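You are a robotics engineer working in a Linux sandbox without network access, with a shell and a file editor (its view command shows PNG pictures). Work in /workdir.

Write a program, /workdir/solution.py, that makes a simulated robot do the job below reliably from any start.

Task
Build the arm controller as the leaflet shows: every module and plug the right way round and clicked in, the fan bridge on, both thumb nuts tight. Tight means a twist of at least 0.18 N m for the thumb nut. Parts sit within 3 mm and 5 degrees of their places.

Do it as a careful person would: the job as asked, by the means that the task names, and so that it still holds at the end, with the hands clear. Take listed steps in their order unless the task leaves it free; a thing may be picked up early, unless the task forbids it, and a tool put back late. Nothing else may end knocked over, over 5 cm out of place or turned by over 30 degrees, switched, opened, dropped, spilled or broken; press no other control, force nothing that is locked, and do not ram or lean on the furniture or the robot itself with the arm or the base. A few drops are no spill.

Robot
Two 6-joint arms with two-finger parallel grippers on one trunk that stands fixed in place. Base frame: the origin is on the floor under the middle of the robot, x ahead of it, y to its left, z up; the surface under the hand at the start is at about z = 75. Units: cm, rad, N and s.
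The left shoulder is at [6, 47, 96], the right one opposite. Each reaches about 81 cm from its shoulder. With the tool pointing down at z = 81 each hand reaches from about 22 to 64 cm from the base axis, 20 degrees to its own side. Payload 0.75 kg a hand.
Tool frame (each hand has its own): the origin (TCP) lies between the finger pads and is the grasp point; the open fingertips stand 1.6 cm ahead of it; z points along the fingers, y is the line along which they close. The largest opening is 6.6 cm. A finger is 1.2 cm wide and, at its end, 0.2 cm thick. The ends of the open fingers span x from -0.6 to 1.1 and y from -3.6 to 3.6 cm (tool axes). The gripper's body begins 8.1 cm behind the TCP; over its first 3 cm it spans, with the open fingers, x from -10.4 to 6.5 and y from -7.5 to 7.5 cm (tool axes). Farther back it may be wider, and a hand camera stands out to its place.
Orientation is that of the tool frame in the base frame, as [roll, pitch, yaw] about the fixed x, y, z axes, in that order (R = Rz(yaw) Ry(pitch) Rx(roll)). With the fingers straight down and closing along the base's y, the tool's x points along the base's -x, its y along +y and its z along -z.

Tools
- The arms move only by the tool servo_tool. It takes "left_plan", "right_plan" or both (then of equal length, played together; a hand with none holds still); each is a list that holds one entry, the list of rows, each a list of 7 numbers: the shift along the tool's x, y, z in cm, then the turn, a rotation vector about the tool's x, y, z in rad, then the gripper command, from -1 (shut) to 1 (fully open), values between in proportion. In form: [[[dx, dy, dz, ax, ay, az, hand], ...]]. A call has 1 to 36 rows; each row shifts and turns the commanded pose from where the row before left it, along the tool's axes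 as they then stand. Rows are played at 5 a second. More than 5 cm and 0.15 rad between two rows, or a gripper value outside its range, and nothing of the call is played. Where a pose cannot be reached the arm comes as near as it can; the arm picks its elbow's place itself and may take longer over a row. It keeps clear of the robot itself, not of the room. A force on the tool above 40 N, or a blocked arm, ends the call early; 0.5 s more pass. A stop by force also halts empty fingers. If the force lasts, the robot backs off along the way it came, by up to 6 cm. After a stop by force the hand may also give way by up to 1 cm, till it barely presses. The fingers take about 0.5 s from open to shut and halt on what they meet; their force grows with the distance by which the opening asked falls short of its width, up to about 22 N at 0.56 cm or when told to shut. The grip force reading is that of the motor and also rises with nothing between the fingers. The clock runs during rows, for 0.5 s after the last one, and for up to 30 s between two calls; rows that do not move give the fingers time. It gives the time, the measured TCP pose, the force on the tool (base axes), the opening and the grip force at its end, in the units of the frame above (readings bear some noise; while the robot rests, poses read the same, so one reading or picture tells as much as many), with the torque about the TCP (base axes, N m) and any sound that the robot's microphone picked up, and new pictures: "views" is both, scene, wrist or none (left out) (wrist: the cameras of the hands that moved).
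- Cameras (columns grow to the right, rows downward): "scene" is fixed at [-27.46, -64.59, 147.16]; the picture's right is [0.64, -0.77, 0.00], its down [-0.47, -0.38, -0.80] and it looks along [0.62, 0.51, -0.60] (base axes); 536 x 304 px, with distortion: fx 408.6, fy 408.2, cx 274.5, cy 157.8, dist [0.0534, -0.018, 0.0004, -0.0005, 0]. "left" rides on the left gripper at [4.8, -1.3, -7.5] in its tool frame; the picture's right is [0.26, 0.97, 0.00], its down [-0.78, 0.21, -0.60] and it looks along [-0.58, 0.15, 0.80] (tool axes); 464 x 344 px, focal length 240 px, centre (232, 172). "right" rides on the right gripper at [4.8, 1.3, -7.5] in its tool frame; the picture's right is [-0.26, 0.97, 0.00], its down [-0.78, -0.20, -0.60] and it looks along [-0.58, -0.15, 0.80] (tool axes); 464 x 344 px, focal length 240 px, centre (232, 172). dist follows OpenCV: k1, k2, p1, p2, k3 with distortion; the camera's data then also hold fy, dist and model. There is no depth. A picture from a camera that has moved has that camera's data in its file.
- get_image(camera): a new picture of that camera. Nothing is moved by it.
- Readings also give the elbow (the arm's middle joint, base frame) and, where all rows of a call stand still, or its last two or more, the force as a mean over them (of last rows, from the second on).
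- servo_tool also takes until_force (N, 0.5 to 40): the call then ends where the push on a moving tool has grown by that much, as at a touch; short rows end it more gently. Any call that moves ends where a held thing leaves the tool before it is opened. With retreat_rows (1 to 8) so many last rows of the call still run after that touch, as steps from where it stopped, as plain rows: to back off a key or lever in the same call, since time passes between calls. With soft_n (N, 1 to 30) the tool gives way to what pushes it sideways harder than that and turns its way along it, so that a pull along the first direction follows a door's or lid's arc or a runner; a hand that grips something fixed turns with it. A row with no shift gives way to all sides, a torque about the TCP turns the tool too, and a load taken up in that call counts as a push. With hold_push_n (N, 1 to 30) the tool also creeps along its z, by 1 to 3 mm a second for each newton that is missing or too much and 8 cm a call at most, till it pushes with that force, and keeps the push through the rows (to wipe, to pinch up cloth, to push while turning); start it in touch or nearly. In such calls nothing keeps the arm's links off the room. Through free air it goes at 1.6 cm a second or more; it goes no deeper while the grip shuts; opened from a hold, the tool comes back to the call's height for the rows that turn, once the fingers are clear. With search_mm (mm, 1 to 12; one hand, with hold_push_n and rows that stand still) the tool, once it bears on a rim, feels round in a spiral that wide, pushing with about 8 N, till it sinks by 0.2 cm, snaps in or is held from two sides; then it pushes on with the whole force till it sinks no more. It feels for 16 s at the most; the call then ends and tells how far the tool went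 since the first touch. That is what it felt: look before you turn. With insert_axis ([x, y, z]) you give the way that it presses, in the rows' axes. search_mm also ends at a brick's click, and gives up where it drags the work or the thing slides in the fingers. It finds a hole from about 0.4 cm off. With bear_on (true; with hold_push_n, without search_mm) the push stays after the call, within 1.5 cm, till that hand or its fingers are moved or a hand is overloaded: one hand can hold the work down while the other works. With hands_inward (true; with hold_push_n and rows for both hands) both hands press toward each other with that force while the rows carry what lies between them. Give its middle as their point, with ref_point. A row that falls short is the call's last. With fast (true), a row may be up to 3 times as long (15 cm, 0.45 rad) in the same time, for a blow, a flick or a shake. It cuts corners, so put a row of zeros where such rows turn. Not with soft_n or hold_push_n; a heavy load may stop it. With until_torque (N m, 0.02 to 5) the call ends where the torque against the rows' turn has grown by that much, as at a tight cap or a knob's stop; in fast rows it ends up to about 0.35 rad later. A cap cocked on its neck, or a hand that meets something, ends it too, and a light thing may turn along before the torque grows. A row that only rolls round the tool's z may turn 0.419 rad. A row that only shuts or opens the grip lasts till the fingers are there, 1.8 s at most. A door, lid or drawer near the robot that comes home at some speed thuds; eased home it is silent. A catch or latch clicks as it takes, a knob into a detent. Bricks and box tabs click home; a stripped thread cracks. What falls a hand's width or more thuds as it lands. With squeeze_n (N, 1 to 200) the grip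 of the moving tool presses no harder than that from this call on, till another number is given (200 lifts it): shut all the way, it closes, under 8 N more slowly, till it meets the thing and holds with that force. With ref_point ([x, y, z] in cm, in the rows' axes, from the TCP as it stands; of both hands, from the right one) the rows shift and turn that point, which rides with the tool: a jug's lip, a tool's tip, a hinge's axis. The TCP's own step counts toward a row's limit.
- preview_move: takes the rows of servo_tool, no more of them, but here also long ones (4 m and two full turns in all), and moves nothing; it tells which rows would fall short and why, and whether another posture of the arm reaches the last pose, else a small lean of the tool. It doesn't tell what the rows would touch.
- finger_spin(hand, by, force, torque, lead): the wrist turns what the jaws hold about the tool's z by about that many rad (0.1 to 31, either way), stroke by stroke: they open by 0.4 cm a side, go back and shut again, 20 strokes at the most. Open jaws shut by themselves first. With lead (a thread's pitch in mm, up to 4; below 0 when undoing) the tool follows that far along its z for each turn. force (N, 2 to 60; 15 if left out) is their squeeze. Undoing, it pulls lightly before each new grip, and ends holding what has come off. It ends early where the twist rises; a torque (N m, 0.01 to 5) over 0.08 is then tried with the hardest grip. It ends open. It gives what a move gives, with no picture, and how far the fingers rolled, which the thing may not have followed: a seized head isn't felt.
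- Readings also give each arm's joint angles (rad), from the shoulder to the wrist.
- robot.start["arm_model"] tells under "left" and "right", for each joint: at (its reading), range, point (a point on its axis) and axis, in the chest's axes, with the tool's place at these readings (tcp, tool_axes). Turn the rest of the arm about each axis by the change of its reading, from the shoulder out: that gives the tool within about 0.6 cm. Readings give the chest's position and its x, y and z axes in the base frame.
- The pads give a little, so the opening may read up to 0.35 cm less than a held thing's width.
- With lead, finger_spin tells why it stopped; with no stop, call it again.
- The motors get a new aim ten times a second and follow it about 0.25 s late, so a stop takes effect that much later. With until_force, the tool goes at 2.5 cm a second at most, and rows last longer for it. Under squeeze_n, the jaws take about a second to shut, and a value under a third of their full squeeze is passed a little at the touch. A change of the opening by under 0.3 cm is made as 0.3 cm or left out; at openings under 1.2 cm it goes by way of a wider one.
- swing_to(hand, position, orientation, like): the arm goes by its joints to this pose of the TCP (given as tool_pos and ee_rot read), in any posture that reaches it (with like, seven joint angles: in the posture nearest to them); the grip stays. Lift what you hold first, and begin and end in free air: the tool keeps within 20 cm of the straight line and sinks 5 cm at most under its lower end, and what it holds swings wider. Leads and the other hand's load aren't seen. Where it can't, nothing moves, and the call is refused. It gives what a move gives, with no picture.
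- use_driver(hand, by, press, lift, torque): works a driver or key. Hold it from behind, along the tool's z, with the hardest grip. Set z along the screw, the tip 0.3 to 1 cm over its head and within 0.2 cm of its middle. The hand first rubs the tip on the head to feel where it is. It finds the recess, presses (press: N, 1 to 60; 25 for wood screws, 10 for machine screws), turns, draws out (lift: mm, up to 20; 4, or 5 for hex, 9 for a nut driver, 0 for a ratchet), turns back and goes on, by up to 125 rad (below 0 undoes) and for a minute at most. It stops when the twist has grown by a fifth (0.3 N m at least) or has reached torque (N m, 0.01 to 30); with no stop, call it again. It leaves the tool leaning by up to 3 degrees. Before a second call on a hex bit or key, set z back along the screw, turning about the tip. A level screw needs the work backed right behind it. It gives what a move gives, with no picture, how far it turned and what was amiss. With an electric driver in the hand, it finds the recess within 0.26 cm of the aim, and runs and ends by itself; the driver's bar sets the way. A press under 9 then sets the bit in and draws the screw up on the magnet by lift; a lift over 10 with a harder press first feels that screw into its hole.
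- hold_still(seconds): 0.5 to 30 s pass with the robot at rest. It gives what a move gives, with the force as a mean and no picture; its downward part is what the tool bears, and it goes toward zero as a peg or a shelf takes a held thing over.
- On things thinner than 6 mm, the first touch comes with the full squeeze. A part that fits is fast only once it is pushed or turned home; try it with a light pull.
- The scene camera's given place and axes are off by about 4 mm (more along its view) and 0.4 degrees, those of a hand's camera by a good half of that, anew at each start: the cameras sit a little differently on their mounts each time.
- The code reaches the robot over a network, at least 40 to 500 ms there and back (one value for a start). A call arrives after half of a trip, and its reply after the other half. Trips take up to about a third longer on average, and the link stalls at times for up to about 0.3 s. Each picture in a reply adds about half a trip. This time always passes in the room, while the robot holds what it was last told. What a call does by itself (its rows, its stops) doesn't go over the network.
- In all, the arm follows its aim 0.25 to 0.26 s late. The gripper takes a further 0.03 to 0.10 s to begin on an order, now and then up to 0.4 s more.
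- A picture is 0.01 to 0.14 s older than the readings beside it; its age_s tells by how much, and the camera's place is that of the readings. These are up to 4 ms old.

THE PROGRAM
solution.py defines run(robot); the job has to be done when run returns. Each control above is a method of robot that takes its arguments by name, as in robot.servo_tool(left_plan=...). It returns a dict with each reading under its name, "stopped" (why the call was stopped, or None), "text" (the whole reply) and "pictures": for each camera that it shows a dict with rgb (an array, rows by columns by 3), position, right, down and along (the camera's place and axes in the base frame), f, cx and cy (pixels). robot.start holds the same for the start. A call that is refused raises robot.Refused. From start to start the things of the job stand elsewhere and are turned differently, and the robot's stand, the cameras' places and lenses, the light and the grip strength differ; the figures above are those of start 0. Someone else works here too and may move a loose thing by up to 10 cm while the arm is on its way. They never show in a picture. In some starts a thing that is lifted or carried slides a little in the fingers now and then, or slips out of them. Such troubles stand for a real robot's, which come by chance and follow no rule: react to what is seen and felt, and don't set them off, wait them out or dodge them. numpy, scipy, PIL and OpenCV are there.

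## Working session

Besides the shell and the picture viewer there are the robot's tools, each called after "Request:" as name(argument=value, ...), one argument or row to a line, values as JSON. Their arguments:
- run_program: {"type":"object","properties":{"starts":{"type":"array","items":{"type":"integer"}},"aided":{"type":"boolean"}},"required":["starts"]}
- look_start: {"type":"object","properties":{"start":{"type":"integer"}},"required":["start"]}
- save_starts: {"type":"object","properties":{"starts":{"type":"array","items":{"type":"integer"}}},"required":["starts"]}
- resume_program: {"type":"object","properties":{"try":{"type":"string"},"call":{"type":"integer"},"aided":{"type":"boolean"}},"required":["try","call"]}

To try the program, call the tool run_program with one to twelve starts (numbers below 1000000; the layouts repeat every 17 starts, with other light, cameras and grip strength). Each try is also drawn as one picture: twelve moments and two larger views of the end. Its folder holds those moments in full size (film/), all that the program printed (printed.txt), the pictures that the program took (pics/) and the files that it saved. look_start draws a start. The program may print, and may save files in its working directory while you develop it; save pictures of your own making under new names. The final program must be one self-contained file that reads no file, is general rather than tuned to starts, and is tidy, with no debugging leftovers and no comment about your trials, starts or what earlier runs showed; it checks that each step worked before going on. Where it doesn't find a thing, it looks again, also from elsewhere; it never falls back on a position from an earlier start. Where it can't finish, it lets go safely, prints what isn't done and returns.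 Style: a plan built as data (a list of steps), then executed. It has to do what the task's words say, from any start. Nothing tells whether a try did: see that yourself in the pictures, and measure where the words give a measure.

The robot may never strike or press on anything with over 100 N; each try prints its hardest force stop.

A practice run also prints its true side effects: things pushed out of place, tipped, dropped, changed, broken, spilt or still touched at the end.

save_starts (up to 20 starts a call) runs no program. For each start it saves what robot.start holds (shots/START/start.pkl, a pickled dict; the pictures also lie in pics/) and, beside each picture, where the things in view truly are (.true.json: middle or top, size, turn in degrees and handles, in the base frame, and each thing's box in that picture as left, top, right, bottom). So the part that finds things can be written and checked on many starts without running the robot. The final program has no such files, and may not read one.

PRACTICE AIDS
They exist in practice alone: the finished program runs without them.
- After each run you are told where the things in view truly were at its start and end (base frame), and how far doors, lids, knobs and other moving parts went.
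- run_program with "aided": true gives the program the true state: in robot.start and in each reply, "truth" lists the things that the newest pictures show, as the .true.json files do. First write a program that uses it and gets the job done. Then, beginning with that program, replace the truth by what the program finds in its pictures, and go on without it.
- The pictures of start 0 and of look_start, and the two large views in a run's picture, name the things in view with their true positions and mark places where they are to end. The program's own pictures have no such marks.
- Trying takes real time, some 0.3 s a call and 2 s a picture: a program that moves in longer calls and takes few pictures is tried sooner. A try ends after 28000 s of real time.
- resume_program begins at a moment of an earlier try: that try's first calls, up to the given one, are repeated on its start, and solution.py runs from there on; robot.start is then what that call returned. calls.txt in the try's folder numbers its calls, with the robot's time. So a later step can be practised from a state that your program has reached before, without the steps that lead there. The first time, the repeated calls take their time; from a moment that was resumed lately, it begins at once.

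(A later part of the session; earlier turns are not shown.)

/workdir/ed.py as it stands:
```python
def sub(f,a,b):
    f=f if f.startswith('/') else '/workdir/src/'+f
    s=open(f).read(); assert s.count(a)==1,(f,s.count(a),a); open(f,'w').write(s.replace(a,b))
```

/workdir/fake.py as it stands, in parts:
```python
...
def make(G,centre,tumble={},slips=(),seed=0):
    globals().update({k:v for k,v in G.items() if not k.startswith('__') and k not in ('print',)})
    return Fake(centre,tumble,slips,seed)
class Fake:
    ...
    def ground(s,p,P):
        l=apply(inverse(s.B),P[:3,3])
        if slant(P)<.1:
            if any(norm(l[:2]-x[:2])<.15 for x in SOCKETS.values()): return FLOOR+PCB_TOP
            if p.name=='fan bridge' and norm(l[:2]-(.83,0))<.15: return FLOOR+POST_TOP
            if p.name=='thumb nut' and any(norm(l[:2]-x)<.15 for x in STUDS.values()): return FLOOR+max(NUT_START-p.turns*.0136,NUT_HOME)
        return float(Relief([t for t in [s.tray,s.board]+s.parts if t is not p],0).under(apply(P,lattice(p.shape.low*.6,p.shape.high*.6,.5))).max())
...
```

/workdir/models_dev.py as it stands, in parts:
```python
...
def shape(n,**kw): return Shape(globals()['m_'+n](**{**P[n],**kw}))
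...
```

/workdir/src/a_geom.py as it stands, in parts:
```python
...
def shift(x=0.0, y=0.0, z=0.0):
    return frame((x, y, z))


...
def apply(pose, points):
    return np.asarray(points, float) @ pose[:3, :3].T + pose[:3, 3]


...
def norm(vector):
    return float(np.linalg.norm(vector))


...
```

```bash
cd /workdir; cat fake.py; cat hooks.py; cat build.py; cat lg.sh; cat x2.py
```

```text
# a stand-in robot with a crude world, drawn by the program's own renderer: catches slips of the pen
import pickle,sys,numpy as np
REL={'fan bridge':[(10.5,0)],'processor':[(8.8,18)],'regulator':[(9.8,-14)],'relay':[(9.8,-21)],'red driver':[(2.3,13.5)],'yellow driver':[(2.3,20.5)],'white driver':[(-4.2,13.5)],'terminal plug':[(-4.7,-13.5),(-4.7,-20.5)],'thumb nut':[(2.5,-13.5),(2.5,-20.5)]}
def make(G,centre,tumble={},slips=(),seed=0):
    globals().update({k:v for k,v in G.items() if not k.startswith('__') and k not in ('print',)})
    return Fake(centre,tumble,slips,seed)
class Fake:
    class Refused(Exception): pass
    def __init__(s,centre,tumble,slips,seed):
        st=pickle.load(open('/workdir/shots/0/start.pkl','rb')); s.rng=np.random.default_rng(seed); s.slips=set(slips); s.lifts=0; s.t=0; s.hits={}
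        s.T={h:frame(st[h+'_tool_pos'],Rotation.from_euler('xyz',st[h+'_ee_rot']).as_matrix()) for h in SHOULDER}
        s.w={h:6.6 for h in SHOULDER}; s.F={h:0. for h in SHOULDER}; s.twist=0; s.held={h:None for h in SHOULDER}; s.mount={}
        for h in SHOULDER:
            p=st['pictures'][h]; M=inverse(s.T[h])@frame(p['position'],Rotation.from_matrix(np.stack([p['right'],p['down'],p['along']],1)).as_matrix())
            s.mount[h]=shift(*camera_offset([(View(p,M),6.6)]))@M
        s.B=shift(*centre,FLOOR); s.board,s.tray=(Thing(Kind(n,1,1,sh,[])) for n,sh in (('board',board_shape()),('tray',tray_shape())))
        s.board.put(s.B); s.tray.put(s.B@shift(2.8,0,-.4)); s.parts=[]
        for k in KIT:
            for xy in REL[k.name]:
                p=Thing(k); p.put(s.B@shift(*xy)); p.turns=0; p.home=False; s.parts.append(p)
        s.start=dict(st,text='',stopped=None)
    def drop(s,p,face=None):
        P=p.pose
        if face is None: 
            i=np.argmax(np.abs(P[2,:3])); a=P[:3,i]*np.sign(P[2,i])
            if not p.kind.symmetry and i<2: a=unit(np.array([0,0,1.])-P[:3,2]*P[2,2])
            R=turn(*np.cross(a,(0,0,1))*(np.arccos(np.clip(a[2],-1,1))/max(norm(np.cross(a,(0,0,1))),1e-9)))@frame(axes=P[:3,:3])
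        else: R=turn(z=s.rng.uniform(0,7))@face
        m=p.middle; R=shift(*m[:2],0)@p.shape.resting(R); z=s.ground(p,R); p.put(shift(z=z)@R)
    def ground(s,p,P):
        l=apply(inverse(s.B),P[:3,3])
        if slant(P)<.1:
            if any(norm(l[:2]-x[:2])<.15 for x in SOCKETS.values()): return FLOOR+PCB_TOP
            if p.name=='fan bridge' and norm(l[:2]-(.83,0))<.15: return FLOOR+POST_TOP
            if p.name=='thumb nut' and any(norm(l[:2]-x)<.15 for x in STUDS.values()): return FLOOR+max(NUT_START-p.turns*.0136,NUT_HOME)
        return float(Relief([t for t in [s.tray,s.board]+s.parts if t is not p],0).under(apply(P,lattice(p.shape.low*.6,p.shape.high*.6,.5))).max())
    def reply(s,text='',stopped=None):
        r=dict(text=text,stopped=stopped,time_s=s.t)
        for h in SHOULDER:
            r.update({h+'_tool_pos':s.T[h][:3,3].copy(),h+'_ee_rot':Rotation.from_matrix(s.T[h][:3,:3]).as_euler('xyz'),h+'_width':s.w[h],h+'_ft_force':[0,0,s.F[h]],h+'_ft_torque':[0,0,s.twist+s.rng.normal()*.03]})
        return r
    def servo_tool(s,ref_point=(0,0,0),until_torque=None,**k):
        (key,plan),=k.items(); h=key[:-5]; text=''; s.t+=.8
        for row in plan[0]:
            row=np.array(row); s.t+=.2
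            if norm(row[:3])>5 or norm(row[3:6])>(.15 if norm(row[3:5]) else .419): raise s.Refused(str(row))
            old=s.T[h]; s.T[h]=old@shift(*ref_point)@from_vector(row[:6])@shift(*-np.array(ref_point)); want=(row[6]+1)*3.3; p=s.held[h]
            q=joint_angles(h,s.T[h])
            if (q<LOWEST_ANGLES-.15).any() or (q>HIGHEST_ANGLES+.15).any() or q[2]<.2: s.hits['limit %s'%np.flatnonzero((q<LOWEST_ANGLES-.15)|(q>HIGHEST_ANGLES+.15))]=round(s.t)
            if p and want>s.w[h]: s.held[h]=None; s.drop(p); s.w[h]=want; s.F[h]=0; s.twist=0; p=None
            elif not p:
                s.w[h]=want
                if want<.1:
                    tip=apply(s.T[h],FINGERTIP); p=min(s.parts,key=lambda p:gap(tip[None],p))
                    if gap(tip[None],p)<.1 and tip[2]<p.top-.3:
                        y=apply(inverse(s.T[h])@p.pose,p.shape.points)[:,1]; s.held[h]=p; s.w[h]=np.ptp(y) if not(p.upright and p.kind.grips[0][2]<np.ptp(y)-.3 and p.name[:3] in 'pro reg red yel whi') else p.kind.grips[0][2]
                        s.rel=inverse(s.T[h])@p.pose; s.lifts+=1; s.z0=s.T[h][2,3]; s.way=0
                    else: p=None
            if p:
                P=s.T[h]@s.rel; on_stud=p.name=='thumb nut' and abs(P[2,3]-FLOOR-5.3)<.5 and s.ground(p,P)>FLOOR+5
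                if on_stud and abs(row[5])>.01:
                    p.turns+=row[5]; s.twist=min(.33,.04+max(0,p.turns-39)*.8)
                    if until_torque and s.twist>.15: return s.reply(text,'torque')
                depth=s.ground(p,P)-apply(P,p.shape.points)[:,2].min()
                if depth>0:
                    if depth>.3 and norm(row[:2])>.5: s.hits['load '+p.name]=round(s.t)
                    s.F[h]=max(s.F[h]+4,8) if s.T[h][2,3]<old[2,3]-1e-4 else s.F[h]; s.T[h]=shift(z=depth)@s.T[h]
                    if s.F[h]>15 and not p.home and abs(s.ground(p,P)-FLOOR-PCB_TOP)<.01: p.home=True; text='heard: snap'
                elif depth<-.05: s.F[h]=0
                p.put(s.T[h]@s.rel); s.way+=norm(row[:3])
                if s.lifts in s.slips and s.way>3:
                    s.held[h]=None; s.w[h]=0; s.slips.discard(s.lifts)
                    faces=[turn(x=np.pi),turn(y=np.pi/2),turn(y=-np.pi/2)]+[turn(x=np.pi/2)]*(p.name!='processor')
                    s.drop(p,None if p.name=='fan bridge' else faces[s.rng.integers(len(faces))]); print('fake: dropped',p.name,p.middle,p.pose[2,:3]); return s.reply('','left the tool')
            pts=apply(s.T[h],np.vstack([PALM_POINTS,open_fingers(s.w[h])]))
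            if pts[:,2].min()<FLOOR+7:
                for t in [s.tray,s.board]+s.parts:
                    if t is not p and norm((t.middle-s.T[h][:3,3])[:2])<t.shape.radius+14 and gap(pts[pts[:,2]<FLOOR+7],t)==0 and norm((t.middle-s.T[h][:3,3])[:2])>1.5: s.hits['hand '+t.name]=round(s.t)
            over=(np.abs(apply(inverse(s.tray.pose),pts)[:,1])-24.95)[pts[:,2]<101.5]
            if len(over) and over.max()>3.2 and norm((s.T[h]-s.B)[:2,3])<32: s.hits['overhang %.0f'%over.max()]=round(s.t)
        return s.reply(text)
    def get_image(s,camera):
        h=camera; pic=dict(rgb=np.zeros((344,464,3)),f=240.,cx=232.,cy=172.); v=View(pic,s.T[h]@s.mount[h])
        bodies=[t.body for t in [s.tray,s.board]+s.parts]+[Body(FINGERS[d],s.T[h]@shift(y=d*s.w[h]/2)) for d in (-1,1)]
        D=Drawing(v,bodies,(np.zeros(2,int),v.size),2); D.shades[0]=40
        pic['rgb']=np.clip(blur(D.paint(D.shades),.65)+s.rng.normal(size=(344,464,3))*2,0,255).astype(np.uint8)
        return dict(s.reply(),pictures={h:pic})
if __name__=='__main__':
    import os,time; os.makedirs('/tmp/fk'+sys.argv[1],exist_ok=True); os.chdir('/tmp/fk'+sys.argv[1])
    G={}; exec(compile(open('/workdir/solution.py').read(),'solution.py','exec'),G); G['_S']['cap']=1e5
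    r=make(G,eval(sys.argv[2]),slips=eval(sys.argv[3]),seed=int(sys.argv[1])); G['run'](r)
    print('t %.0f'%r.t,r.hits,[(p.name[:4],p.home or round(p.turns,1)) for p in r.parts])


# ================================================================ development hooks
import pickle as _pk, time as _tm, sys as _sys
np.set_printoptions(precision=2, suppress=True, linewidth=200)
_LOG = open('log.txt', 'w', buffering=1); _V = []; _S = dict(bench=None, calls=0, t=0)
def _p(*a): print(*a, file=_LOG)
def _vec(T): v = to_vector(T); return np.r_[v[:3] * 10, np.degrees(v[3:])].round(1)
def _wrap(owner, name, after=None, before=None):
    f = owner[name] if isinstance(owner, dict) else getattr(owner, name)
    def g(*a, **k):
        s = None
        try: s = before(*a, **k) if before else None
        except SystemError: raise
        except Exception as e: _p('HOOK', name, repr(e))
        r = f(*a, **k)
        try: after and after(r, s, *a, **k)
        except SystemError: raise
        except Exception as e: _p('HOOK', name, repr(e))
        return r
    owner.__setitem__(name, g) if isinstance(owner, dict) else setattr(owner, name, g)
def _looked(v, s, b, arm):
    _V.append(dict(f=v.focal, c=v.centre, pose=v.pose, tool=arm.pose, w=arm.width, arm=arm.name, board=b.calibration.pose,
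                   things=[(t.name, t.pose if t.known else None) for t in [b.tray, b.board] + b.parts]))
    _S['view'] = v
def _refresh(*a, **k):
    b = _S['bench']
    if _V: _V[-1]['things'] = [(t.name, t.pose if t.known else None) for t in [b.tray, b.board] + b.parts]
def _noted(r, s, arm, reply):
    _S['t'] = reply.get('time_s', 0); _S['calls'] += 1
    if _S['t'] > _S.get('cap', 1900): raise SystemError('dev time cap')
    x = [l for l in reply['text'].split('\n') if not l.startswith(('left_', 'right_', 'chest', 'time')) and l.strip() and 'joints allow' not in l]
    if x and reply is not arm.robot.start: _p('      !', _S['calls'], x, 'F', arm.force, 'T', arm.twist)
_G = globals()
_wrap(Bench, '__init__', lambda r, s, b, robot: _S.update(bench=b))
_wrap(Bench, 'look', _looked)
_wrap(Bench, 'fit_board', lambda r, s, b, v: _p('  look %d %s board %.2f' % (len(_V), v.arm.name, r.agreement), _vec(inverse(v.arm.pose) @ r.motion @ v.arm.pose), 'sd', (np.sqrt(np.diag(r.doubt)) * [10, 10, 10, 57, 57, 57]).round(1)[:3]))
_wrap(_G, 'judge', lambda r, s, *a, **k: _S.update(score=r.score, share=r.share))
_wrap(Bench, 'follow', lambda r, s, b, v, part, *a: (a or not part.known) and (_p('    follow', part.name, '%.2f %.2f' % (_S.get('score', 0), _S.get('share', 0)), _vec(inverse(s) @ part.pose) if part.known else 'LOST'), _refresh()), lambda b, v, part, *a: part.pose)
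_wrap(Bench, 'take_stock', lambda r, s, b, v, *a: ([_p('    found', p.name, _vec(inverse(b.board.pose) @ p.pose)) for p in s if p.known], r and _p('    hunches', [(k.name, round(x.score, 2), apply(x.pose, k.shape.middle).round(1).tolist()) for x, k in r]), _refresh()), lambda b, v, *a: [p for p in b.parts if not p.known])
_wrap(_G, 'check_way_round', lambda r, s, b, v, part: abs(heading(inverse(s) @ part.pose)) > .3 and _p('    TURNED', part.name, _vec(inverse(s) @ part.pose)), lambda b, v, part: part.pose)
_wrap(_G, 'take_hold', lambda r, s, b, part, h: _p('  holds w %.2f' % h.arm.width, _vec(h.grip @ part.local)) if r else _p('  LIES OTHERWISE'),
      lambda b, part, h: _p('pick', part.name, h.arm.name, 'across', h.grip[:3, 1].round(1), 'tilt %.2f' % -np.arcsin((part.pose @ h.grip)[2, 0] * -1), 'at', part.pose[:3, 3], 'call', _S['calls']) or _S.update(grip=h.grip))
_wrap(Planner, 'best_route', lambda r, s, pl, seats: _p('  route', pl.part.name, '%.1f' % r.strain, r.hold and r.hold.arm.name, '' if r.spot is None else 'spot %s up %s' % (r.spot[:2, 3], r.spot[2, :3]), '%.1fs' % (_tm.process_time() - s)), lambda *a: _tm.process_time())
_wrap(_G, 'look_in_hand', lambda r, s, b, arm: (_p('    in hand', _vec(_S['grip'] @ arm.load.local), '|', *_S.pop('fits')), _refresh()))
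_wrap(_G, 'inspect', lambda r, s, b, arm, part, seat, d: (_p('    inspect', part.name, '%.2f %.2f' % (_S['score'], _S['share']), _vec(inverse(seat) @ part.local)), _refresh()))
_wrap(Arm, 'note', _noted)
_wrap(_G, 'settle', lambda r, s, sc, kind, place: _p('    settle', kind.name, len(sc), '%.2f' % r.score, r.pose is not None and (apply(r.pose, kind.shape.middle), r.pose[2, :3])))
_wrap(Bench, 'examine', _refresh)
_wrap(_G, 'locate', lambda r, s, v, o, m, origin, d, *a: any(d is x for x in GRASP_DOUBTS) and _S.setdefault('fits', []).append('%.2f %s' % (r.agreement, _vec(inverse(origin) @ r.motion @ origin)[[0, 2, 4]])))
_wrap(Arm, 'wring', lambda r, s, *a: _p('    wring %.3f' % r))
_wrap(Bench, 'travel', lambda r, s, b, arm, *a: arm.load and _p('    carried %d rows, top %.1f' % (_S['rows'], _S['top']), 'off', ((arm.pose - a[0])[:3, 3] * 10).round(0)))
_wrap(Arm, 'move', None, lambda arm, *g, **k: _S.update(rows=len(g), top=max(p[2, 3] for p in g) - FLOOR))
_wrap(Arm, 'ease', lambda r, s, arm, goal, pts, *a, **k: _p('    ease %d steps, left %.2f' % (_S['calls'] - s, r), ((apply(arm.pose, pts) - apply(goal, pts)).mean(0)[:2] * 10).round(1), 'F', arm.force), lambda *a, **k: _S['calls'])
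_wrap(Arm, 'withdraw', lambda r, s, arm, start, h: _p('    withdraw %d steps' % (_S['calls'] - s), 'worst %.1f' % _S['worst']), lambda arm, start, h: _S.update(worst=0, line=apply(start, FINGERTIP)) or _S['calls'])
_wrap(Arm, 'nudge', lambda r, s, arm, *a, **k: 'line' in _S and _S.update(worst=max(_S['worst'], 10 * norm((apply(arm.pose, FINGERTIP) - _S['line'])[:2]))))
_wrap(Arm, 'press', lambda r, s, arm, l: _p('    press %d steps' % (_S['calls'] - s[0]), 'click' if arm.clicked else 'NO CLICK', 'F', arm.force, 'moved', ((arm.pose - s[1])[:3, 3] * 10).round(1)), lambda arm, l: (_S['calls'], arm.pose))
_wrap(Arm, 'roll', lambda r, s, arm, angle, *a, **k: _p('    roll %.2f -> %.2f T %.3f' % (s[0], arm.angles[5], arm.twist), 'F', arm.force, 'w', arm.width, 'moved', ((arm.pose - s[1])[:3, 3] * 10).round(1)), lambda arm, *a, **k: (arm.angles[5], arm.pose))
_wrap(_G, 'carry_out', None, lambda b, action, args: _p('==', action.__name__, args, 't %.0f' % _S['t']))
_print, _run = print, run
def print(*a, **k):
    _print(*a, **k)
    if not k: _print('##', *a, file=_LOG)
def run(robot):
    try: _G.get('experiment', lambda robot: False)(robot) or _run(robot)
    except SystemError as e: print(e)
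    except Exception as e:
        import traceback; _p(traceback.format_exc()); print('CRASH', repr(e)[:200])
    finally: _pk.dump(_V, open('log.pkl', 'wb')); _print('cpu %.0f' % _tm.process_time(), 'looks', len(_V))
import glob,sys
text=''.join(open(f).read() for f in sorted(glob.glob('/workdir/src/*.py')))
if 'final' not in sys.argv: text+=open('/workdir/hooks.py').read()
for extra in sys.argv[1:]:
    if extra.endswith('.py'): text+=open(extra).read()
compile(text,'solution.py','exec'); open('/workdir/solution.py','w').write(text)
#!/bin/bash
# lg.sh run  : compact log
sed -E 's/"(left|right) joints allow[^"]*",? ?//' runs/$1*/log.txt | grep -v '! [0-9]* \[\] ' | sed -E 's/ +/ /g; s/\[ /[/g' | cut -c1-${2:-200}

import os
def experiment(robot):
    start = int(os.getcwd().split('start')[-1])
    if start not in (6, 105, 23, 40): return False
    bench = Bench(robot); look_over_kit(bench); arm = bench.arms[0]
    rng = np.random.default_rng(start)
    def show(place):
        for d, roll in ((20, 0), (16, 0.9), (16, -0.9)):
            bench.look_at(place, d, roll, arm)
    if start in (6, 105):
        names = ['thumb nut', 'terminal plug']
        for i in range(30):
            if _S['t'] > 1200: break
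            part = next((p for p in bench.parts if p.name == names[i % 2] and p.known), None)
            if part is None: continue
            arm = min(bench.arms, key=lambda a: norm(SHOULDER[a.name] - part.pose[:3, 3]))
            hold = min(holds([arm], part.kind), key=lambda h: strain(bench, part, h, part.pose, PICK_PLAY) + 0.1 * abs(joint_angles(arm.name, part.pose @ h.grip)[5]))
            if i % 4 == 2: hold = hold._replace(grip=hold.grip @ shift(x=-0.3, z=0.25)); _p('DEEP')
            spot = part.pose
            try:
                pick_up(bench, part, hold)
                bench.travel(arm, shift(2, 0, 7) @ arm.pose); look_in_hand(bench, arm)
                lay_down(bench, arm, spot)
            except Setback as s:
                print('setback', i, s); free_hands(bench); show(spot[:3, 3]); bench.take_stock(_S['view'])
    else:
        for part in bench.parts:
            try:
                if not part.known: continue
                hold = min(holds([arm], part.kind), key=lambda h: strain(bench, part, h, part.pose, PICK_PLAY))
                spot = part.pose
                pick_up(bench, part, hold)
                arm.rise(6)
                try: arm.move(shift(*arm.pose[:3, 3]) @ turn(*(rng.normal(size=2) * (0.1 if part.name == 'fan bridge' else 0.3)).clip(-.5, .5)) @ frame(axes=arm.pose[:3, :3]))
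                except Setback: pass
                arm.load = None; arm.jaws(5.0); part.lose(); _p('DROPPED', part.name)
                show(spot[:3, 3])
            except Setback as s:
                print('setback', s); free_hands(bench)
        for y in (0, 16, -16): bench.look_at(apply(bench.tray.pose, (0, y, 0)), 28, 0, arm)
    return True
```

```bash
cd /workdir; cat ed.py; python3 - <<'E'
from ed import sub
sub('fake.py',"old=s.T[h]; s.T[h]=old@shift(*ref_point)","old=s.T[h]; s.T[h]=s.C[h]=s.C[h]@shift(*ref_point)")
sub('fake.py',"        s.w={h:6.6","        s.C=dict(s.T); s.w={h:6.6")
sub('fake.py',"""                depth=s.ground(p,P)-apply(P,p.shape.points)[:,2].min()
                if depth>0:
                    if depth>.3 and norm(row[:2])>.5: s.hits['load '+p.name]=round(s.t)
                    s.F[h]=max(s.F[h]+4,8) if s.T[h][2,3]<old[2,3]-1e-4 else s.F[h]; s.T[h]=shift(z=depth)@s.T[h]
""","""                if s.F[h]>0 and not abs(row[5])>.04: s.T[h]=shift(z=s.T[h][2,3]-old[2,3])@old; P=s.T[h]@s.rel
                depth=s.ground(p,P)-apply(P,p.shape.points)[:,2].min()
                if depth>0:
                    if depth>.3 and norm(row[:2])>.5 and not s.F[h]: s.hits['load '+p.name]=round(s.t)
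                    s.F[h]=7.5+depth*12; s.T[h]=shift(z=depth)@s.T[h]
""")
sub('fake.py',"elif depth<-.05: s.F[h]=0","else: s.F[h]=0; s.T[h]=s.C[h]")
sub('fake.py',"if p and want>s.w[h]: s.held[h]=None;","if p and want>s.w[h]: s.T[h]=s.C[h]=old; s.held[h]=None;")
E
export OMP_NUM_THREADS=1; python3 build.py; (timeout 570 python3 fake.py 1 "(37.7,5)" "(2,5,9,14)" > /tmp/o1 2>&1 &  timeout 570 python3 fake.py 2 "(32.7,20)" "(1,4,8,12,15)" > /tmp/o2 2>&1; wait); cat /tmp/o1 /tmp/o2; grep -E '^(==|##|pick|  route|    settle|HOOK)' /tmp/fk1/log.txt | cut -c1-170
```

```text
def sub(f,a,b):
    f=f if f.startswith('/') else '/workdir/src/'+f
    s=open(f).read(); assert s.count(a)==1,(f,s.count(a),a); open(f,'w').write(s.replace(a,b))
setback: the processor has not clicked home
fake: dropped processor [40.12  8.85 78.75] [-1.  0.  0.]
setback: the processor slipped out of the fingers
setback: the processor is not to be seen in its place
fake: dropped processor [38.5  10.67 81.28] [-1.  0.  0.]
setback: the processor slipped out of the fingers
setback: the processor is not to be seen in its place
setback: no processor is to be found within reach
not done: the processor, the regulator, the relay, the BASE driver, the LIFT driver, the GRIP driver, the inner terminal plug, the outer terminal plug, the fan bridge, the first thumb nut, the second thumb nut
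cpu 363 looks 129
t 786 {'overhang 3': 569, 'overhang 4': 588} [('proc', True), ('regu', 0), ('rela', 0), ('red ', 0), ('yell', 0), ('whit', 0), ('term', 0), ('term', 0), ('fan ', 0), ('thum', 0), ('thum', 0)]
fake: dropped processor [40.94 36.69 76.61] [-1.  0.  0.]
setback: the processor slipped out of the fingers
fake: dropped processor [41.26 40.08 76.34] [ 0.  0. -1.]
setback: the processor slipped out of the fingers
fake: dropped processor [40.75 30.9  76.61] [-1.  0.  0.]
setback: the processor slipped out of the fingers
setback: the processor is not to be seen in its place
setback: the processor is not to be seen in its place
fake: dropped processor [33.51 25.09 78.75] [-1.  0.  0.]
setback: the processor slipped out of the fingers
not done: the processor, the regulator, the relay, the BASE driver, the LIFT driver, the GRIP driver, the inner terminal plug, the outer terminal plug, the fan bridge, the first thumb nut, the second thumb nut
cpu 126 looks 71
t 661 {'overhang 11': 2, 'overhang 10': 2, 'overhang 3': 135, 'overhang 4': 155} [('proc', 0), ('regu', 0), ('rela', 0), ('red ', 0), ('yell', 0), ('whit', 0), ('term', 0), ('term', 0), ('fan ', 0), ('thum', 0), ('thum', 0)]
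== look_over_kit () t 0
== plug_in ('processor', 'processor') t 27
  route processor 0.2 left  0.0s
pick processor left across [ 1. -0.  0.] tilt 0.00 at [46.5  22.99 75.4 ] call 11
## setback: the processor has not clicked home
  route processor 0.2 left  0.0s
pick processor left across [ 1. -0.  0.] tilt -0.01 at [40.14  8.8  77.05] call 44
## setback: the processor slipped out of the fingers
    settle processor 3 0.97 (array([40.11,  8.83, 78.74]), array([-1., -0.,  0.]))
  route processor 12.5 left spot [46.78 25.63] up [-0.41 -0.    0.91] 0.2s
pick processor left across [-0.  1.  0.] tilt 0.30 at [40.36  7.93 78.74] call 63
    settle processor 2 0.97 (array([46.78, 26.02, 76.33]), array([-0.,  0.,  1.]))
  route processor 9.6 left  0.0s
pick processor left across [ 1. -0.  0.] tilt 0.00 at [46.78 26.02 75.39] call 100
## setback: the processor is not to be seen in its place
    settle processor 3 0.14 (array([38.38, 10.81, 78.55]), array([ 1.  , -0.02,  0.06]))
    settle processor 3 0.18 (array([39.61, 11.19, 78.5 ]), array([-0.98,  0.  ,  0.22]))
    settle processor 3 0.11 (array([39.43, 12.57, 78.51]), array([ 0.99,  0.14, -0.  ]))
    settle processor 3 0.10 (array([40.09,  8.15, 78.25]), array([-1.  ,  0.01, -0.02]))
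    settle processor 3 0.08 (array([40.04, 12.08, 78.37]), array([ 1.  , -0.01,  0.06]))
    settle processor 3 0.11 (array([38.47, 10.57, 78.39]), array([ 1.  , -0.01, -0.  ]))
    settle processor 3 0.13 (array([38.36, 10.63, 78.3 ]), array([ 1.  ,  0.02, -0.02]))
    settle processor 3 0.18 (array([38.46, 10.14, 79.13]), array([-1.  ,  0.01,  0.06]))
    settle processor 3 0.10 (array([40.11,  8.54, 78.26]), array([-1.  , -0.03,  0.06]))
    settle processor 3 1.00 (array([38.51, 10.65, 81.01]), array([ 0., -0.,  1.]))
  route processor 0.2 left  0.0s
pick processor left across [ 1. -0.  0.] tilt -0.00 at [38.51 10.65 80.07] call 196
## setback: the processor slipped out of the fingers
    settle processor 3 0.12 (array([40.62, 11.85, 78.5 ]), array([ 0.98, -0.06, -0.17]))
    settle processor 3 0.98 (array([38.51, 10.66, 81.28]), array([-1.,  0.,  0.]))
  route processor 12.6 left spot [46.78 25.63] up [-0.41 -0.    0.91] 0.1s
pick processor left across [-0.  1. -0.] tilt 0.30 at [39.2  11.3  81.28] call 219
    settle processor 2 0.97 (array([46.78, 26.02, 76.34]), array([-0.,  0.,  1.]))
  route processor 9.6 left  0.0s
pick processor left across [ 1. -0.  0.] tilt 0.00 at [46.78 26.02 75.4 ] call 257
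## setback: the processor is not to be seen in its place
    settle processor 3 0.14 (array([38.39, 10.84, 78.54]), array([ 1.  , -0.01,  0.05]))
    settle processor 3 0.18 (array([39.63, 11.21, 78.52]), array([-0.98,  0.  ,  0.21]))
    settle processor 3 0.08 (array([39.97, 12.53, 78.1 ]), array([ 0.05,  0.06, -1.  ]))
    settle processor 3 0.09 (array([40.16,  8.46, 78.26]), array([ 1.  , -0.03, -0.06]))
    settle processor 3 0.07 (array([40.06, 12.11, 78.38]), array([ 1.  , -0.  ,  0.06]))
    settle processor 3 0.16 (array([39.8 , 10.48, 78.32]), array([-1.  , -0.05,  0.02]))
    settle processor 3 0.10 (array([39.  , 10.96, 78.12]), array([ 0.02, -0.02, -1.  ]))
    settle processor 2 0.42 (array([ 28.33, -16.98,  76.11]), array([ 0.99, -0.06,  0.12]))
  route processor inf left  0.2s
## setback: no processor is to be found within reach
== draw_back () t 774
## not done: the processor, the regulator, the relay, the BASE driver, the LIFT driver, the GRIP driver, the inner terminal plug, the outer terminal plug, the fan bridge,Traceback (most recent call last):
  File "<stdin>", line 2, in <module>
  File "/workdir/ed.py", line 3, in sub
    s=open(f).read(); assert s.count(a)==1,(f,s.count(a),a); open(f,'w').write(s.replace(a,b))
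      ~~~~^^^
FileNotFoundError: [Errno 2] No such file or directory: '/workdir/src/fake.py'
```

```bash
cd /workdir; python3 - <<'E'
from ed import sub
F='/workdir/fake.py'
sub(F,"old=s.T[h]; s.T[h]=old@shift(*ref_point)","old=s.T[h]; s.T[h]=s.C[h]=s.C[h]@shift(*ref_point)")
sub(F,"        s.w={h:6.6","        s.C=dict(s.T); s.w={h:6.6")
sub(F,"""                depth=s.ground(p,P)-apply(P,p.shape.points)[:,2].min()
                if depth>0:
                    if depth>.3 and norm(row[:2])>.5: s.hits['load '+p.name]=round(s.t)
                    s.F[h]=max(s.F[h]+4,8) if s.T[h][2,3]<old[2,3]-1e-4 else s.F[h]; s.T[h]=shift(z=depth)@s.T[h]
""","""                if s.F[h]>0 and not abs(row[5])>.04: s.T[h]=shift(z=s.T[h][2,3]-old[2,3])@old; P=s.T[h]@s.rel
                depth=s.ground(p,P)-apply(P,p.shape.points)[:,2].min()
                if depth>0:
                    if depth>.3 and norm(row[:2])>.5 and not s.F[h]: s.hits['load '+p.name]=round(s.t)
                    s.F[h]=7.5+depth*12; s.T[h]=shift(z=depth)@s.T[h]
""")
sub(F,"elif depth<-.05: s.F[h]=0","else: s.F[h]=0; s.T[h]=s.C[h]")
sub(F,"if p and want>s.w[h]: s.held[h]=None;","if p and want>s.w[h]: s.T[h]=s.C[h]=old; s.held[h]=None;")
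E
export OMP_NUM_THREADS=1; python3 build.py; (timeout 570 python3 fake.py 1 "(37.7,5)" "(2,6,10,15)" > /tmp/o1 2>&1 &  timeout 570 python3 fake.py 2 "(32.7,20)" "(1,6,10,13,16)" > /tmp/o2 2>&1; wait); cat /tmp/o1 /tmp/o2; grep -E '^(==|##|pick|  route|    settle|HOOK)' /tmp/fk1/log.txt | cut -c1-170
```

```text
== look_over_kit () t 0
== plug_in ('processor', 'processor') t 27
  route processor 0.2 left  0.0s
pick processor left across [ 1. -0.  0.] tilt 0.00 at [46.5  22.99 75.4 ] call 11
== plug_in ('regulator', 'regulator') t 73
  route regulator 2.6 right  0.0s
pick regulator right across [ 1. -0.  0.] tilt 0.12 at [47.47 -9.01 75.4 ] call 43
## setback: the regulator slipped out of the fingers
    settle regulator 3 0.97 (array([46.79, -7.83, 76.35]), array([ 0., -0., -1.]))
  route regulator 32.7 right spot [ 47.38 -10.6 ] up [ 0.   -0.91 -0.41] 0.9s
pick regulator right across [-1.  0.  0.] tilt 0.30 at [46.79 -7.83 77.3 ] call 72
    settle regulator 2 0.96 (array([46.77, -9.98, 77.1 ]), array([ 0., -1.,  0.]))
  route regulator 33.1 right spot [ 47.04 -10.26] up [ 0.   -0.41  0.91] 0.3s
pick regulator right across [-1. -0. -0.] tilt 0.30 at [ 47.44 -10.66  77.1 ] call 111
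    settle regulator 2 0.98 (array([46.77, -9.98, 76.35]), array([0., 0., 1.]))
  route regulator 1.7 right  0.0s
pick regulator right across [-1.  0.  0.] tilt -0.24 at [46.77 -9.98 75.4 ] call 152
== plug_in ('relay', 'relay') t 315
  route relay 7.5 right spot [ 46.77 -12.99] up [0. 0. 1.] 0.2s
pick relay right across [-1.  0.  0.] tilt 0.12 at [ 47.5 -16.   75.4] call 184
## setback: the relay slipped out of the fingers
    settle relay 2 0.96 (array([ 47.01, -13.99,  76.38]), array([ 0.,  1., -0.]))
  route relay 16.4 right spot [ 46.28 -12.99] up [-0.    0.41  0.91] 0.2s
pick relay right across [ 1. -0.  0.] tilt 0.30 at [ 45.94 -14.47  76.38] call 208
    settle relay 2 0.98 (array([ 46.77, -12.99,  76.58]), array([ 0., -0.,  1.]))
  route relay 0.7 right  0.1s
pick relay right across [0. 1. 0.] tilt -0.12 at [ 46.77 -12.99  75.4 ] call 245
== plug_in ('red driver', 'BASE') t 470
  route red driver 1.2 left  0.1s
pick red driver left across [0. 1. 0.] tilt 0.00 at [40.   18.48 75.4 ] call 281
== plug_in ('yellow driver', 'LIFT') t 527
  route yellow driver 6.5 left  0.0s
pick yellow driver left across [-0. -1.  0.] tilt -0.00 at [40.01 25.49 75.4 ] call 318
## setback: the yellow driver slipped out of the fingers
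    settle yellow driver 2 0.97 (array([39.55, 24.29, 76.5 ]), array([ 1.,  0., -0.]))
  route yellow driver 20.3 left spot [41.74 20.54] up [ 1.  0. -0.] 0.6s
pick yellow driver left across [ 0.  0. -1.] tilt 0.30 at [40.61 23.97 76.5 ] call 341
    settle yellow driver 2 0.97 (array([40.78, 20.02, 76.5 ]), array([ 1.,  0., -0.]))
  route yellow driver 12.1 left spot [41.23 23.02] up [0.41 0.   0.91] 0.3s
pick yellow driver left across [ 0. -1.  0.] tilt 0.30 at [41.74 20.54 76.5 ] call 379
    settle yellow driver 2 0.99 (array([40.78, 23.02, 76.5 ]), array([0., 0., 1.]))
  route yellow driver 0.1 left  0.1s
pick yellow driver left across [-0. -1.  0.] tilt 0.00 at [40.78 23.02 75.4 ] call 417
== plug_in ('white driver', 'GRIP') t 752
  route white driver 0.1 left  0.1s
pick white driver left across [-0. -1.  0.] tilt -0.00 at [33.51 18.49 75.4 ] call 452
== plug_in ('terminal plug', 'inner terminal') t 799
  route terminal plug 1.6 right  0.1s
  route terminal plug 2.7 right  0.1s
pick terminal plug right across [-1.  0.  0.] tilt 0.00 at [33.01 -8.5  75.41] call 486
## setback: the terminal plug slipped out of the fingers
    settle terminal plug 3 0.97 (array([33.55, -7.39, 76.09]), array([-1., -0., -0.]))
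  route terminal plug 15.9 right spot [34.45 -9.67] up [-0.41  0.    0.91] 0.3s
  route terminal plug 1.7 right  0.1s
pick terminal plug right across [-1.  0.  0.] tilt 0.12 at [ 33.   -15.51  75.4 ] call 514
== plug_in ('terminal plug', 'outer terminal') t 904
  route terminal plug 15.9 right spot [34.45 -9.67] up [-0.41 -0.    0.91] 0.4s
pick terminal plug right across [-0.  1.  0.] tilt 0.30 at [32.72 -6.64 76.08] call 547
    settle terminal plug 2 0.99 (array([34.76, -9.98, 76.5 ]), array([-0., -0.,  1.]))
  route terminal plug 0.4 right  0.2s
pick terminal plug right across [-0. -1.  0.] tilt -0.00 at [34.76 -9.99 75.4 ] call 582
== lay_on_studs ('fan bridge',) t 1009
  route fan bridge 1.6 left  0.1s
pick fan bridge left across [-0. -1.  0.] tilt 0.12 at [48.21  5.   75.39] call 615
## setback: the fingers missed the fan bridge
    settle fan bridge 3 0.17 (array([47.77,  3.07, 76.44]), array([ 0.1 , -0.04,  0.99]))
    settle fan bridge 2 0.16 (array([31.84, 22.17, 76.27]), array([0.01, 0.  , 1.  ]))
    settle fan bridge 3 0.17 (array([45.79,  8.3 , 76.17]), array([-0.,  0.,  1.]))
    settle fan bridge 3 0.16 (array([45.62,  7.27, 76.24]), array([0., 0., 1.]))
    settle fan bridge 3 0.20 (array([47.3 , 16.84, 76.37]), array([-0., -0.,  1.]))
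```

```bash
cd /workdir; cat /tmp/o1 /tmp/o2; grep -E '^(==|##|pick|  route|    settle|HOOK)' /tmp/fk2/log.txt | cut -c1-150 | tail -40; python3 - <<'E'
from ed import sub
F='/workdir/fake.py'
sub(F,"p.name[:3] in 'pro reg red yel whi')","p.name[:3] in 'pro reg red yel whi fan')")
sub(F,"    r=make(G,","    if len(sys.argv)>4: G['PLAN'][1:int(sys.argv[4])]=[]\n    r=make(G,")
E
export OMP_NUM_THREADS=1; (timeout 500 python3 -u fake.py 1 "(37.7,5)" "(2,)" 9 > /tmp/o1 2>&1 &  timeout 500 python3 -u fake.py 2 "(27.7,10)" "(1,3)" 9 > /tmp/o2 2>&1; wait); cat /tmp/o1 /tmp/o2; for i in 1 2; do grep -E '^(==|##|pick|  route|    settle|HOOK|    wring)' /tmp/fk$i/log.txt | cut -c1-170; done
```

```text
  route relay 0.5 left  0.1s
pick relay left across [0. 1. 0.] tilt -0.00 at [41.81  2.36 75.4 ] call 438
== plug_in ('red driver', 'BASE') t 830
  route red driver 0.2 left  0.0s
pick red driver left across [0. 1. 0.] tilt 0.00 at [35.02 33.54 75.4 ] call 474
## setback: the red driver slipped out of the fingers
    settle red driver 3 0.98 (array([33.07, 32.94, 76.3 ]), array([0., 1., 0.]))
  route red driver 18.9 left spot [33.15 36.37] up [0. 1. 0.] 0.4s
pick red driver left across [ 1. -0.  0.] tilt 0.00 at [33.45 33.97 76.3 ] call 499
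    settle red driver 2 0.98 (array([32.77, 35.35, 76.3 ]), array([0., 1., 0.]))
  route red driver 12.8 left spot [39.08 38.03] up [0.   0.41 0.91] 0.2s
pick red driver left across [ 1. -0. -0.] tilt 0.30 at [33.15 36.38 76.3 ] call 535
    settle red driver 2 1.00 (array([38.76, 38.35, 76.5 ]), array([0., 0., 1.]))
  route red driver 2.0 left  0.0s
pick red driver left across [0. 1. 0.] tilt 0.12 at [38.76 38.35 75.4 ] call 573
== plug_in ('yellow driver', 'LIFT') t 1047
  route yellow driver 5.2 left  0.0s
pick yellow driver left across [0. 1. 0.] tilt -0.00 at [35.02 40.54 75.4 ] call 608
== plug_in ('white driver', 'GRIP') t 1096
  route white driver 0.1 left  0.0s
pick white driver left across [-0. -1.  0.] tilt -0.00 at [28.52 33.53 75.4 ] call 643
== plug_in ('terminal plug', 'inner terminal') t 1148
  route terminal plug 0.4 left  0.1s
  route terminal plug 1.0 left  0.1s
pick terminal plug left across [-1.  0.  0.] tilt 0.00 at [28.06  6.53 75.4 ] call 678
== plug_in ('terminal plug', 'outer terminal') t 1202
  route terminal plug 1.0 left  0.1s
pick terminal plug left across [-1.  0.  0.] tilt 0.12 at [28.07 -0.47 75.4 ] call 714
== lay_on_studs ('fan bridge',) t 1249
  route fan bridge 0.0 left  0.1s
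pick fan bridge left across [0. 1. 0.] tilt 0.00 at [43.24 20.06 75.39] call 748
## setback: the fingers missed the fan bridge
    settle fan bridge 3 0.20 (array([43.65, 22.18, 76.3 ]), array([-0.  , -0.01,  1.  ]))
    settle fan bridge 3 0.18 (array([26.48, 32.22, 76.25]), array([-0.  , -0.01,  1.  ]))
    settle fan bridge 3 0.18 (array([33.36, 19.55, 77.87]), array([0., 0., 1.]))
    settle fan bridge 3 0.24 (array([42.6 , 23.23, 76.33]), array([-0.  , -0.01,  1.  ]))
    settle thumb nut 2 0.24 (array([35.18, -0.07, 76.83]), array([-0.99,  0.05,  0.15]))
    settle thumb nut 3 0.20 (array([35.27,  6.53, 76.07]), array([0., 0., 1.]))
    settle fan bridge 3 0.06 (array([21.68,  7.42, 75.74]), array([-0.,  0.,  1.]))
    settle thumb nut 3 0.33 (array([35.21,  6.52, 76.04]), array([0., 0., 1.]))
fake: dropped thumb nut [38.91 -8.05 76.71] [1. 0. 0.]
setback: the thumb nut slipped out of the fingers
setback: the thumb nut is not to be seen in its place
setback: the thumb nut is not to be seen in its place
setback: the thumb nut is not to be seen in its place
setback: the thumb nut is not to be seen in its place
setback: the thumb nut is not to be seen in its place
not done: the first thumb nut, the second thumb nut
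cpu 102 looks 71
t 630 {} [('proc', 0), ('regu', 0), ('rela', 0), ('red ', 0), ('yell', 0), ('whit', 0), ('term', 0), ('term', 0), ('fan ', 0), ('thum', 0), ('thum', np.float64(39.6))]
fake: dropped fan bridge [36.99 10.   76.18] [-0.  0.  1.]
setback: the fan bridge slipped out of the fingers
fake: dropped thumb nut [30.2  -3.5  76.71] [1. 0. 0.]
setback: the thumb nut slipped out of the fingers
setback: the thumb nut is not to be seen in its place
setback: the thumb nut is not to be seen in its place
setback: the thumb nut is not to be seen in its place
setback: the thumb nut is not to be seen in its place
setback: the thumb nut is not to be seen in its place
not done: the first thumb nut, the second thumb nut
cpu 121 looks 77
t 661 {} [('proc', 0), ('regu', 0), ('rela', 0), ('red ', 0), ('yell', 0), ('whit', 0), ('term', 0), ('term', 0), ('fan ', 0), ('thum', 0), ('thum', np.float64(39.6))]
== look_over_kit () t 0
== lay_on_studs ('fan bridge',) t 27
  route fan bridge 0.6 left  0.1s
pick fan bridge left across [-0. -1.  0.] tilt 0.12 at [48.18  4.97 75.4 ] call 11
== screw_on ('thumb nut', 'first stud') t 75
  route thumb nut 14.8 right spot [27.27 -3.98] up [0. 0. 1.] 0.6s
  route thumb nut 13.7 right spot [27.27 -3.98] up [0. 0. 1.] 0.7s
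pick thumb nut right across [-1.  0.  0.] tilt 0.00 at [40.19 -8.52 75.4 ] call 45
## setback: the thumb nut slipped out of the fingers
    settle thumb nut 3 0.97 (array([37.94, -7.71, 76.71]), array([-1.,  0., -0.]))
  route thumb nut 13.8 right spot [27.27 -3.98] up [0. 0. 1.] 0.7s
  route thumb nut 17.5 right spot [ 37.55 -10.63] up [-1.  0. -0.] 0.4s
pick thumb nut right across [-1.  0.  0.] tilt 0.12 at [ 40.2  -15.51  75.4 ] call 75
  route thumb nut 1.5 left  0.2s
  route thumb nut 17.5 right spot [ 37.55 -10.63] up [-1.  0. -0.] 0.5s
pick thumb nut left across [-0.7  0.7  0. ] tilt -0.00 at [27.27 -3.98 75.  ] call 105
## setback: the thumb nut is not to be seen in its place
    settle thumb nut 3 0.99 (array([38.13, 13.16, 82.08]), array([-0., -0.,  1.]))
  route thumb nut 0.3 left  0.1s
  route thumb nut 18.5 right spot [ 37.55 -10.63] up [-1.  0. -0.] 0.5s
pick thumb nut left across [-0.7  0.7  0. ] tilt 0.00 at [38.13 13.15 81.4 ] call 153
## setback: the thumb nut is not to be seen in its place
    settle thumb nut 3 0.99 (array([38.14, 13.16, 82.08]), array([0., 0., 1.]))
  route thumb nut 0.3 left  0.1s
  route thumb nut 18.5 right spot [ 37.55 -10.63] up [-1.  0. -0.] 0.5s
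pick thumb nut left across [-0.7  0.7  0. ] tilt -0.00 at [38.14 13.17 81.4 ] call 197
## setback: the thumb nut is not to be seen in its place
    settle thumb nut 3 0.99 (array([38.14, 13.16, 82.08]), array([0., 0., 1.]))
  route thumb nut 0.3 left  0.1s
  route thumb nut 18.5 right spot [ 37.55 -10.63] up [-1.  0. -0.] 0.5s
pick thumb nut left across [-0.7  0.7  0. ] tilt -0.00 at [38.14 13.16 81.4 ] call 242
## setback: the thumb nut is not to be seen in its place
    settle thumb nut 3 0.97 (array([38.15, 13.29, 82.04]), array([ 0., -0.,  1.]))
  route thumb nut 0.3 left  0.1s
  route thumb nut 18.5 right spot [ 37.55 -10.63] up [-1.  0. -0.] 0.5s
pick thumb nut left across [-0.7  0.7  0. ] tilt 0.00 at [38.15 13.29 81.36] call 293
## setback: the thumb nut is not to be seen in its place
== draw_back () t 620
## not done: the first thumb nut, the second thumb nut
== look_over_kit () t 0
== lay_on_studs ('fan bridge',) t 27
  route fan bridge 0.0 left  0.1s
pick fan bridge left across [0. 1. 0.] tilt 0.00 at [38.19 10.   75.4 ] call 11
## setback: the fan bridge slipped out of the fingers
    settle fan bridge 3 0.98 (array([37.  , 10.  , 76.18]), array([-0.,  0.,  1.]))
  route fan bridge 0.0 left  0.1s
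pick fan bridge left across [0. 1. 0.] tilt 0.00 at [37.  10.  75.4] call 34
== screw_on ('thumb nut', 'first stud') t 116
  route thumb nut 9.4 right spot [26.26 -6.44] up [0. 0. 1.] 0.7s
  route thumb nut 0.5 left  0.2s
pick thumb nut left across [-1.  0.  0.] tilt 0.00 at [30.2 -3.5 75.4] call 69
## setback: the thumb nut slipped out of the fingers
    settle thumb nut 3 0.97 (array([30.21, -3.5 , 76.7 ]), array([-1., -0.,  0.]))
  route thumb nut 9.4 right spot [26.26 -6.44] up [0. 0. 1.] 0.7s
  route thumb nut 18.4 right spot [30.17 -5.29] up [-1. -0.  0.] 0.4s
pick thumb nut right across [-1.  0.  0.] tilt 0.12 at [ 30.2 -10.5  75.4] call 92
  route thumb nut 1.7 left  0.2s
  route thumb nut 17.4 right spot [30.17 -5.29] up [-1. -0.  0.] 0.4s
pick thumb nut left across [0. 1. 0.] tilt -0.00 at [26.26 -6.44 75.4 ] call 127
## setback: the thumb nut is not to be seen in its place
    settle thumb nut 3 0.99 (array([28.21, 18.18, 82.08]), array([0., 0., 1.]))
  route thumb nut 0.3 left  0.1s
  route thumb nut 18.4 right spot [30.17 -5.29] up [-1. -0.  0.] 0.5s
pick thumb nut left across [-0.7  0.7  0. ] tilt -0.00 at [28.21 18.18 81.4 ] call 175
## setback: the thumb nut is not to be seen in its place
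    settle thumb nut 3 0.99 (array([28.21, 18.19, 82.08]), array([-0.,  0.,  1.]))
  route thumb nut 0.3 left  0.1s
  route thumb nut 18.4 right spot [30.17 -5.29] up [-1. -0.  0.] 0.5s
pick thumb nut left across [-0.7  0.7  0. ] tilt -0.00 at [28.21 18.19 81.4 ] call 219
## setback: the thumb nut is not to be seen in its place
    settle thumb nut 3 0.99 (array([28.21, 18.2 , 82.08]), array([0., 0., 1.]))
  route thumb nut 0.3 left  0.1s
  route thumb nut 18.4 right spot [30.17 -5.29] up [-1. -0.  0.] 0.5s
pick thumb nut left across [0. 1. 0.] tilt -0.00 at [28.21 18.2  81.4 ] call 264
## setback: the thumb nut is not to be seen in its place
    settle thumb nut 3 0.97 (array([28.23, 18.38, 82.04]), array([0., 0., 1.]))
  route thumb nut 0.3 left  0.1s
  route thumb nut 18.4 right spot [30.17 -5.29] up [-1. -0.  0.] 0.5s
pick thumb nut left across [-0.7  0.7  0. ] tilt -0.00 at [28.23 18.38 81.36] call 315
## setback: the thumb nut is not to be seen in its place
== draw_back () t 651
## not done: the first thumb nut, the second thumb nut
```

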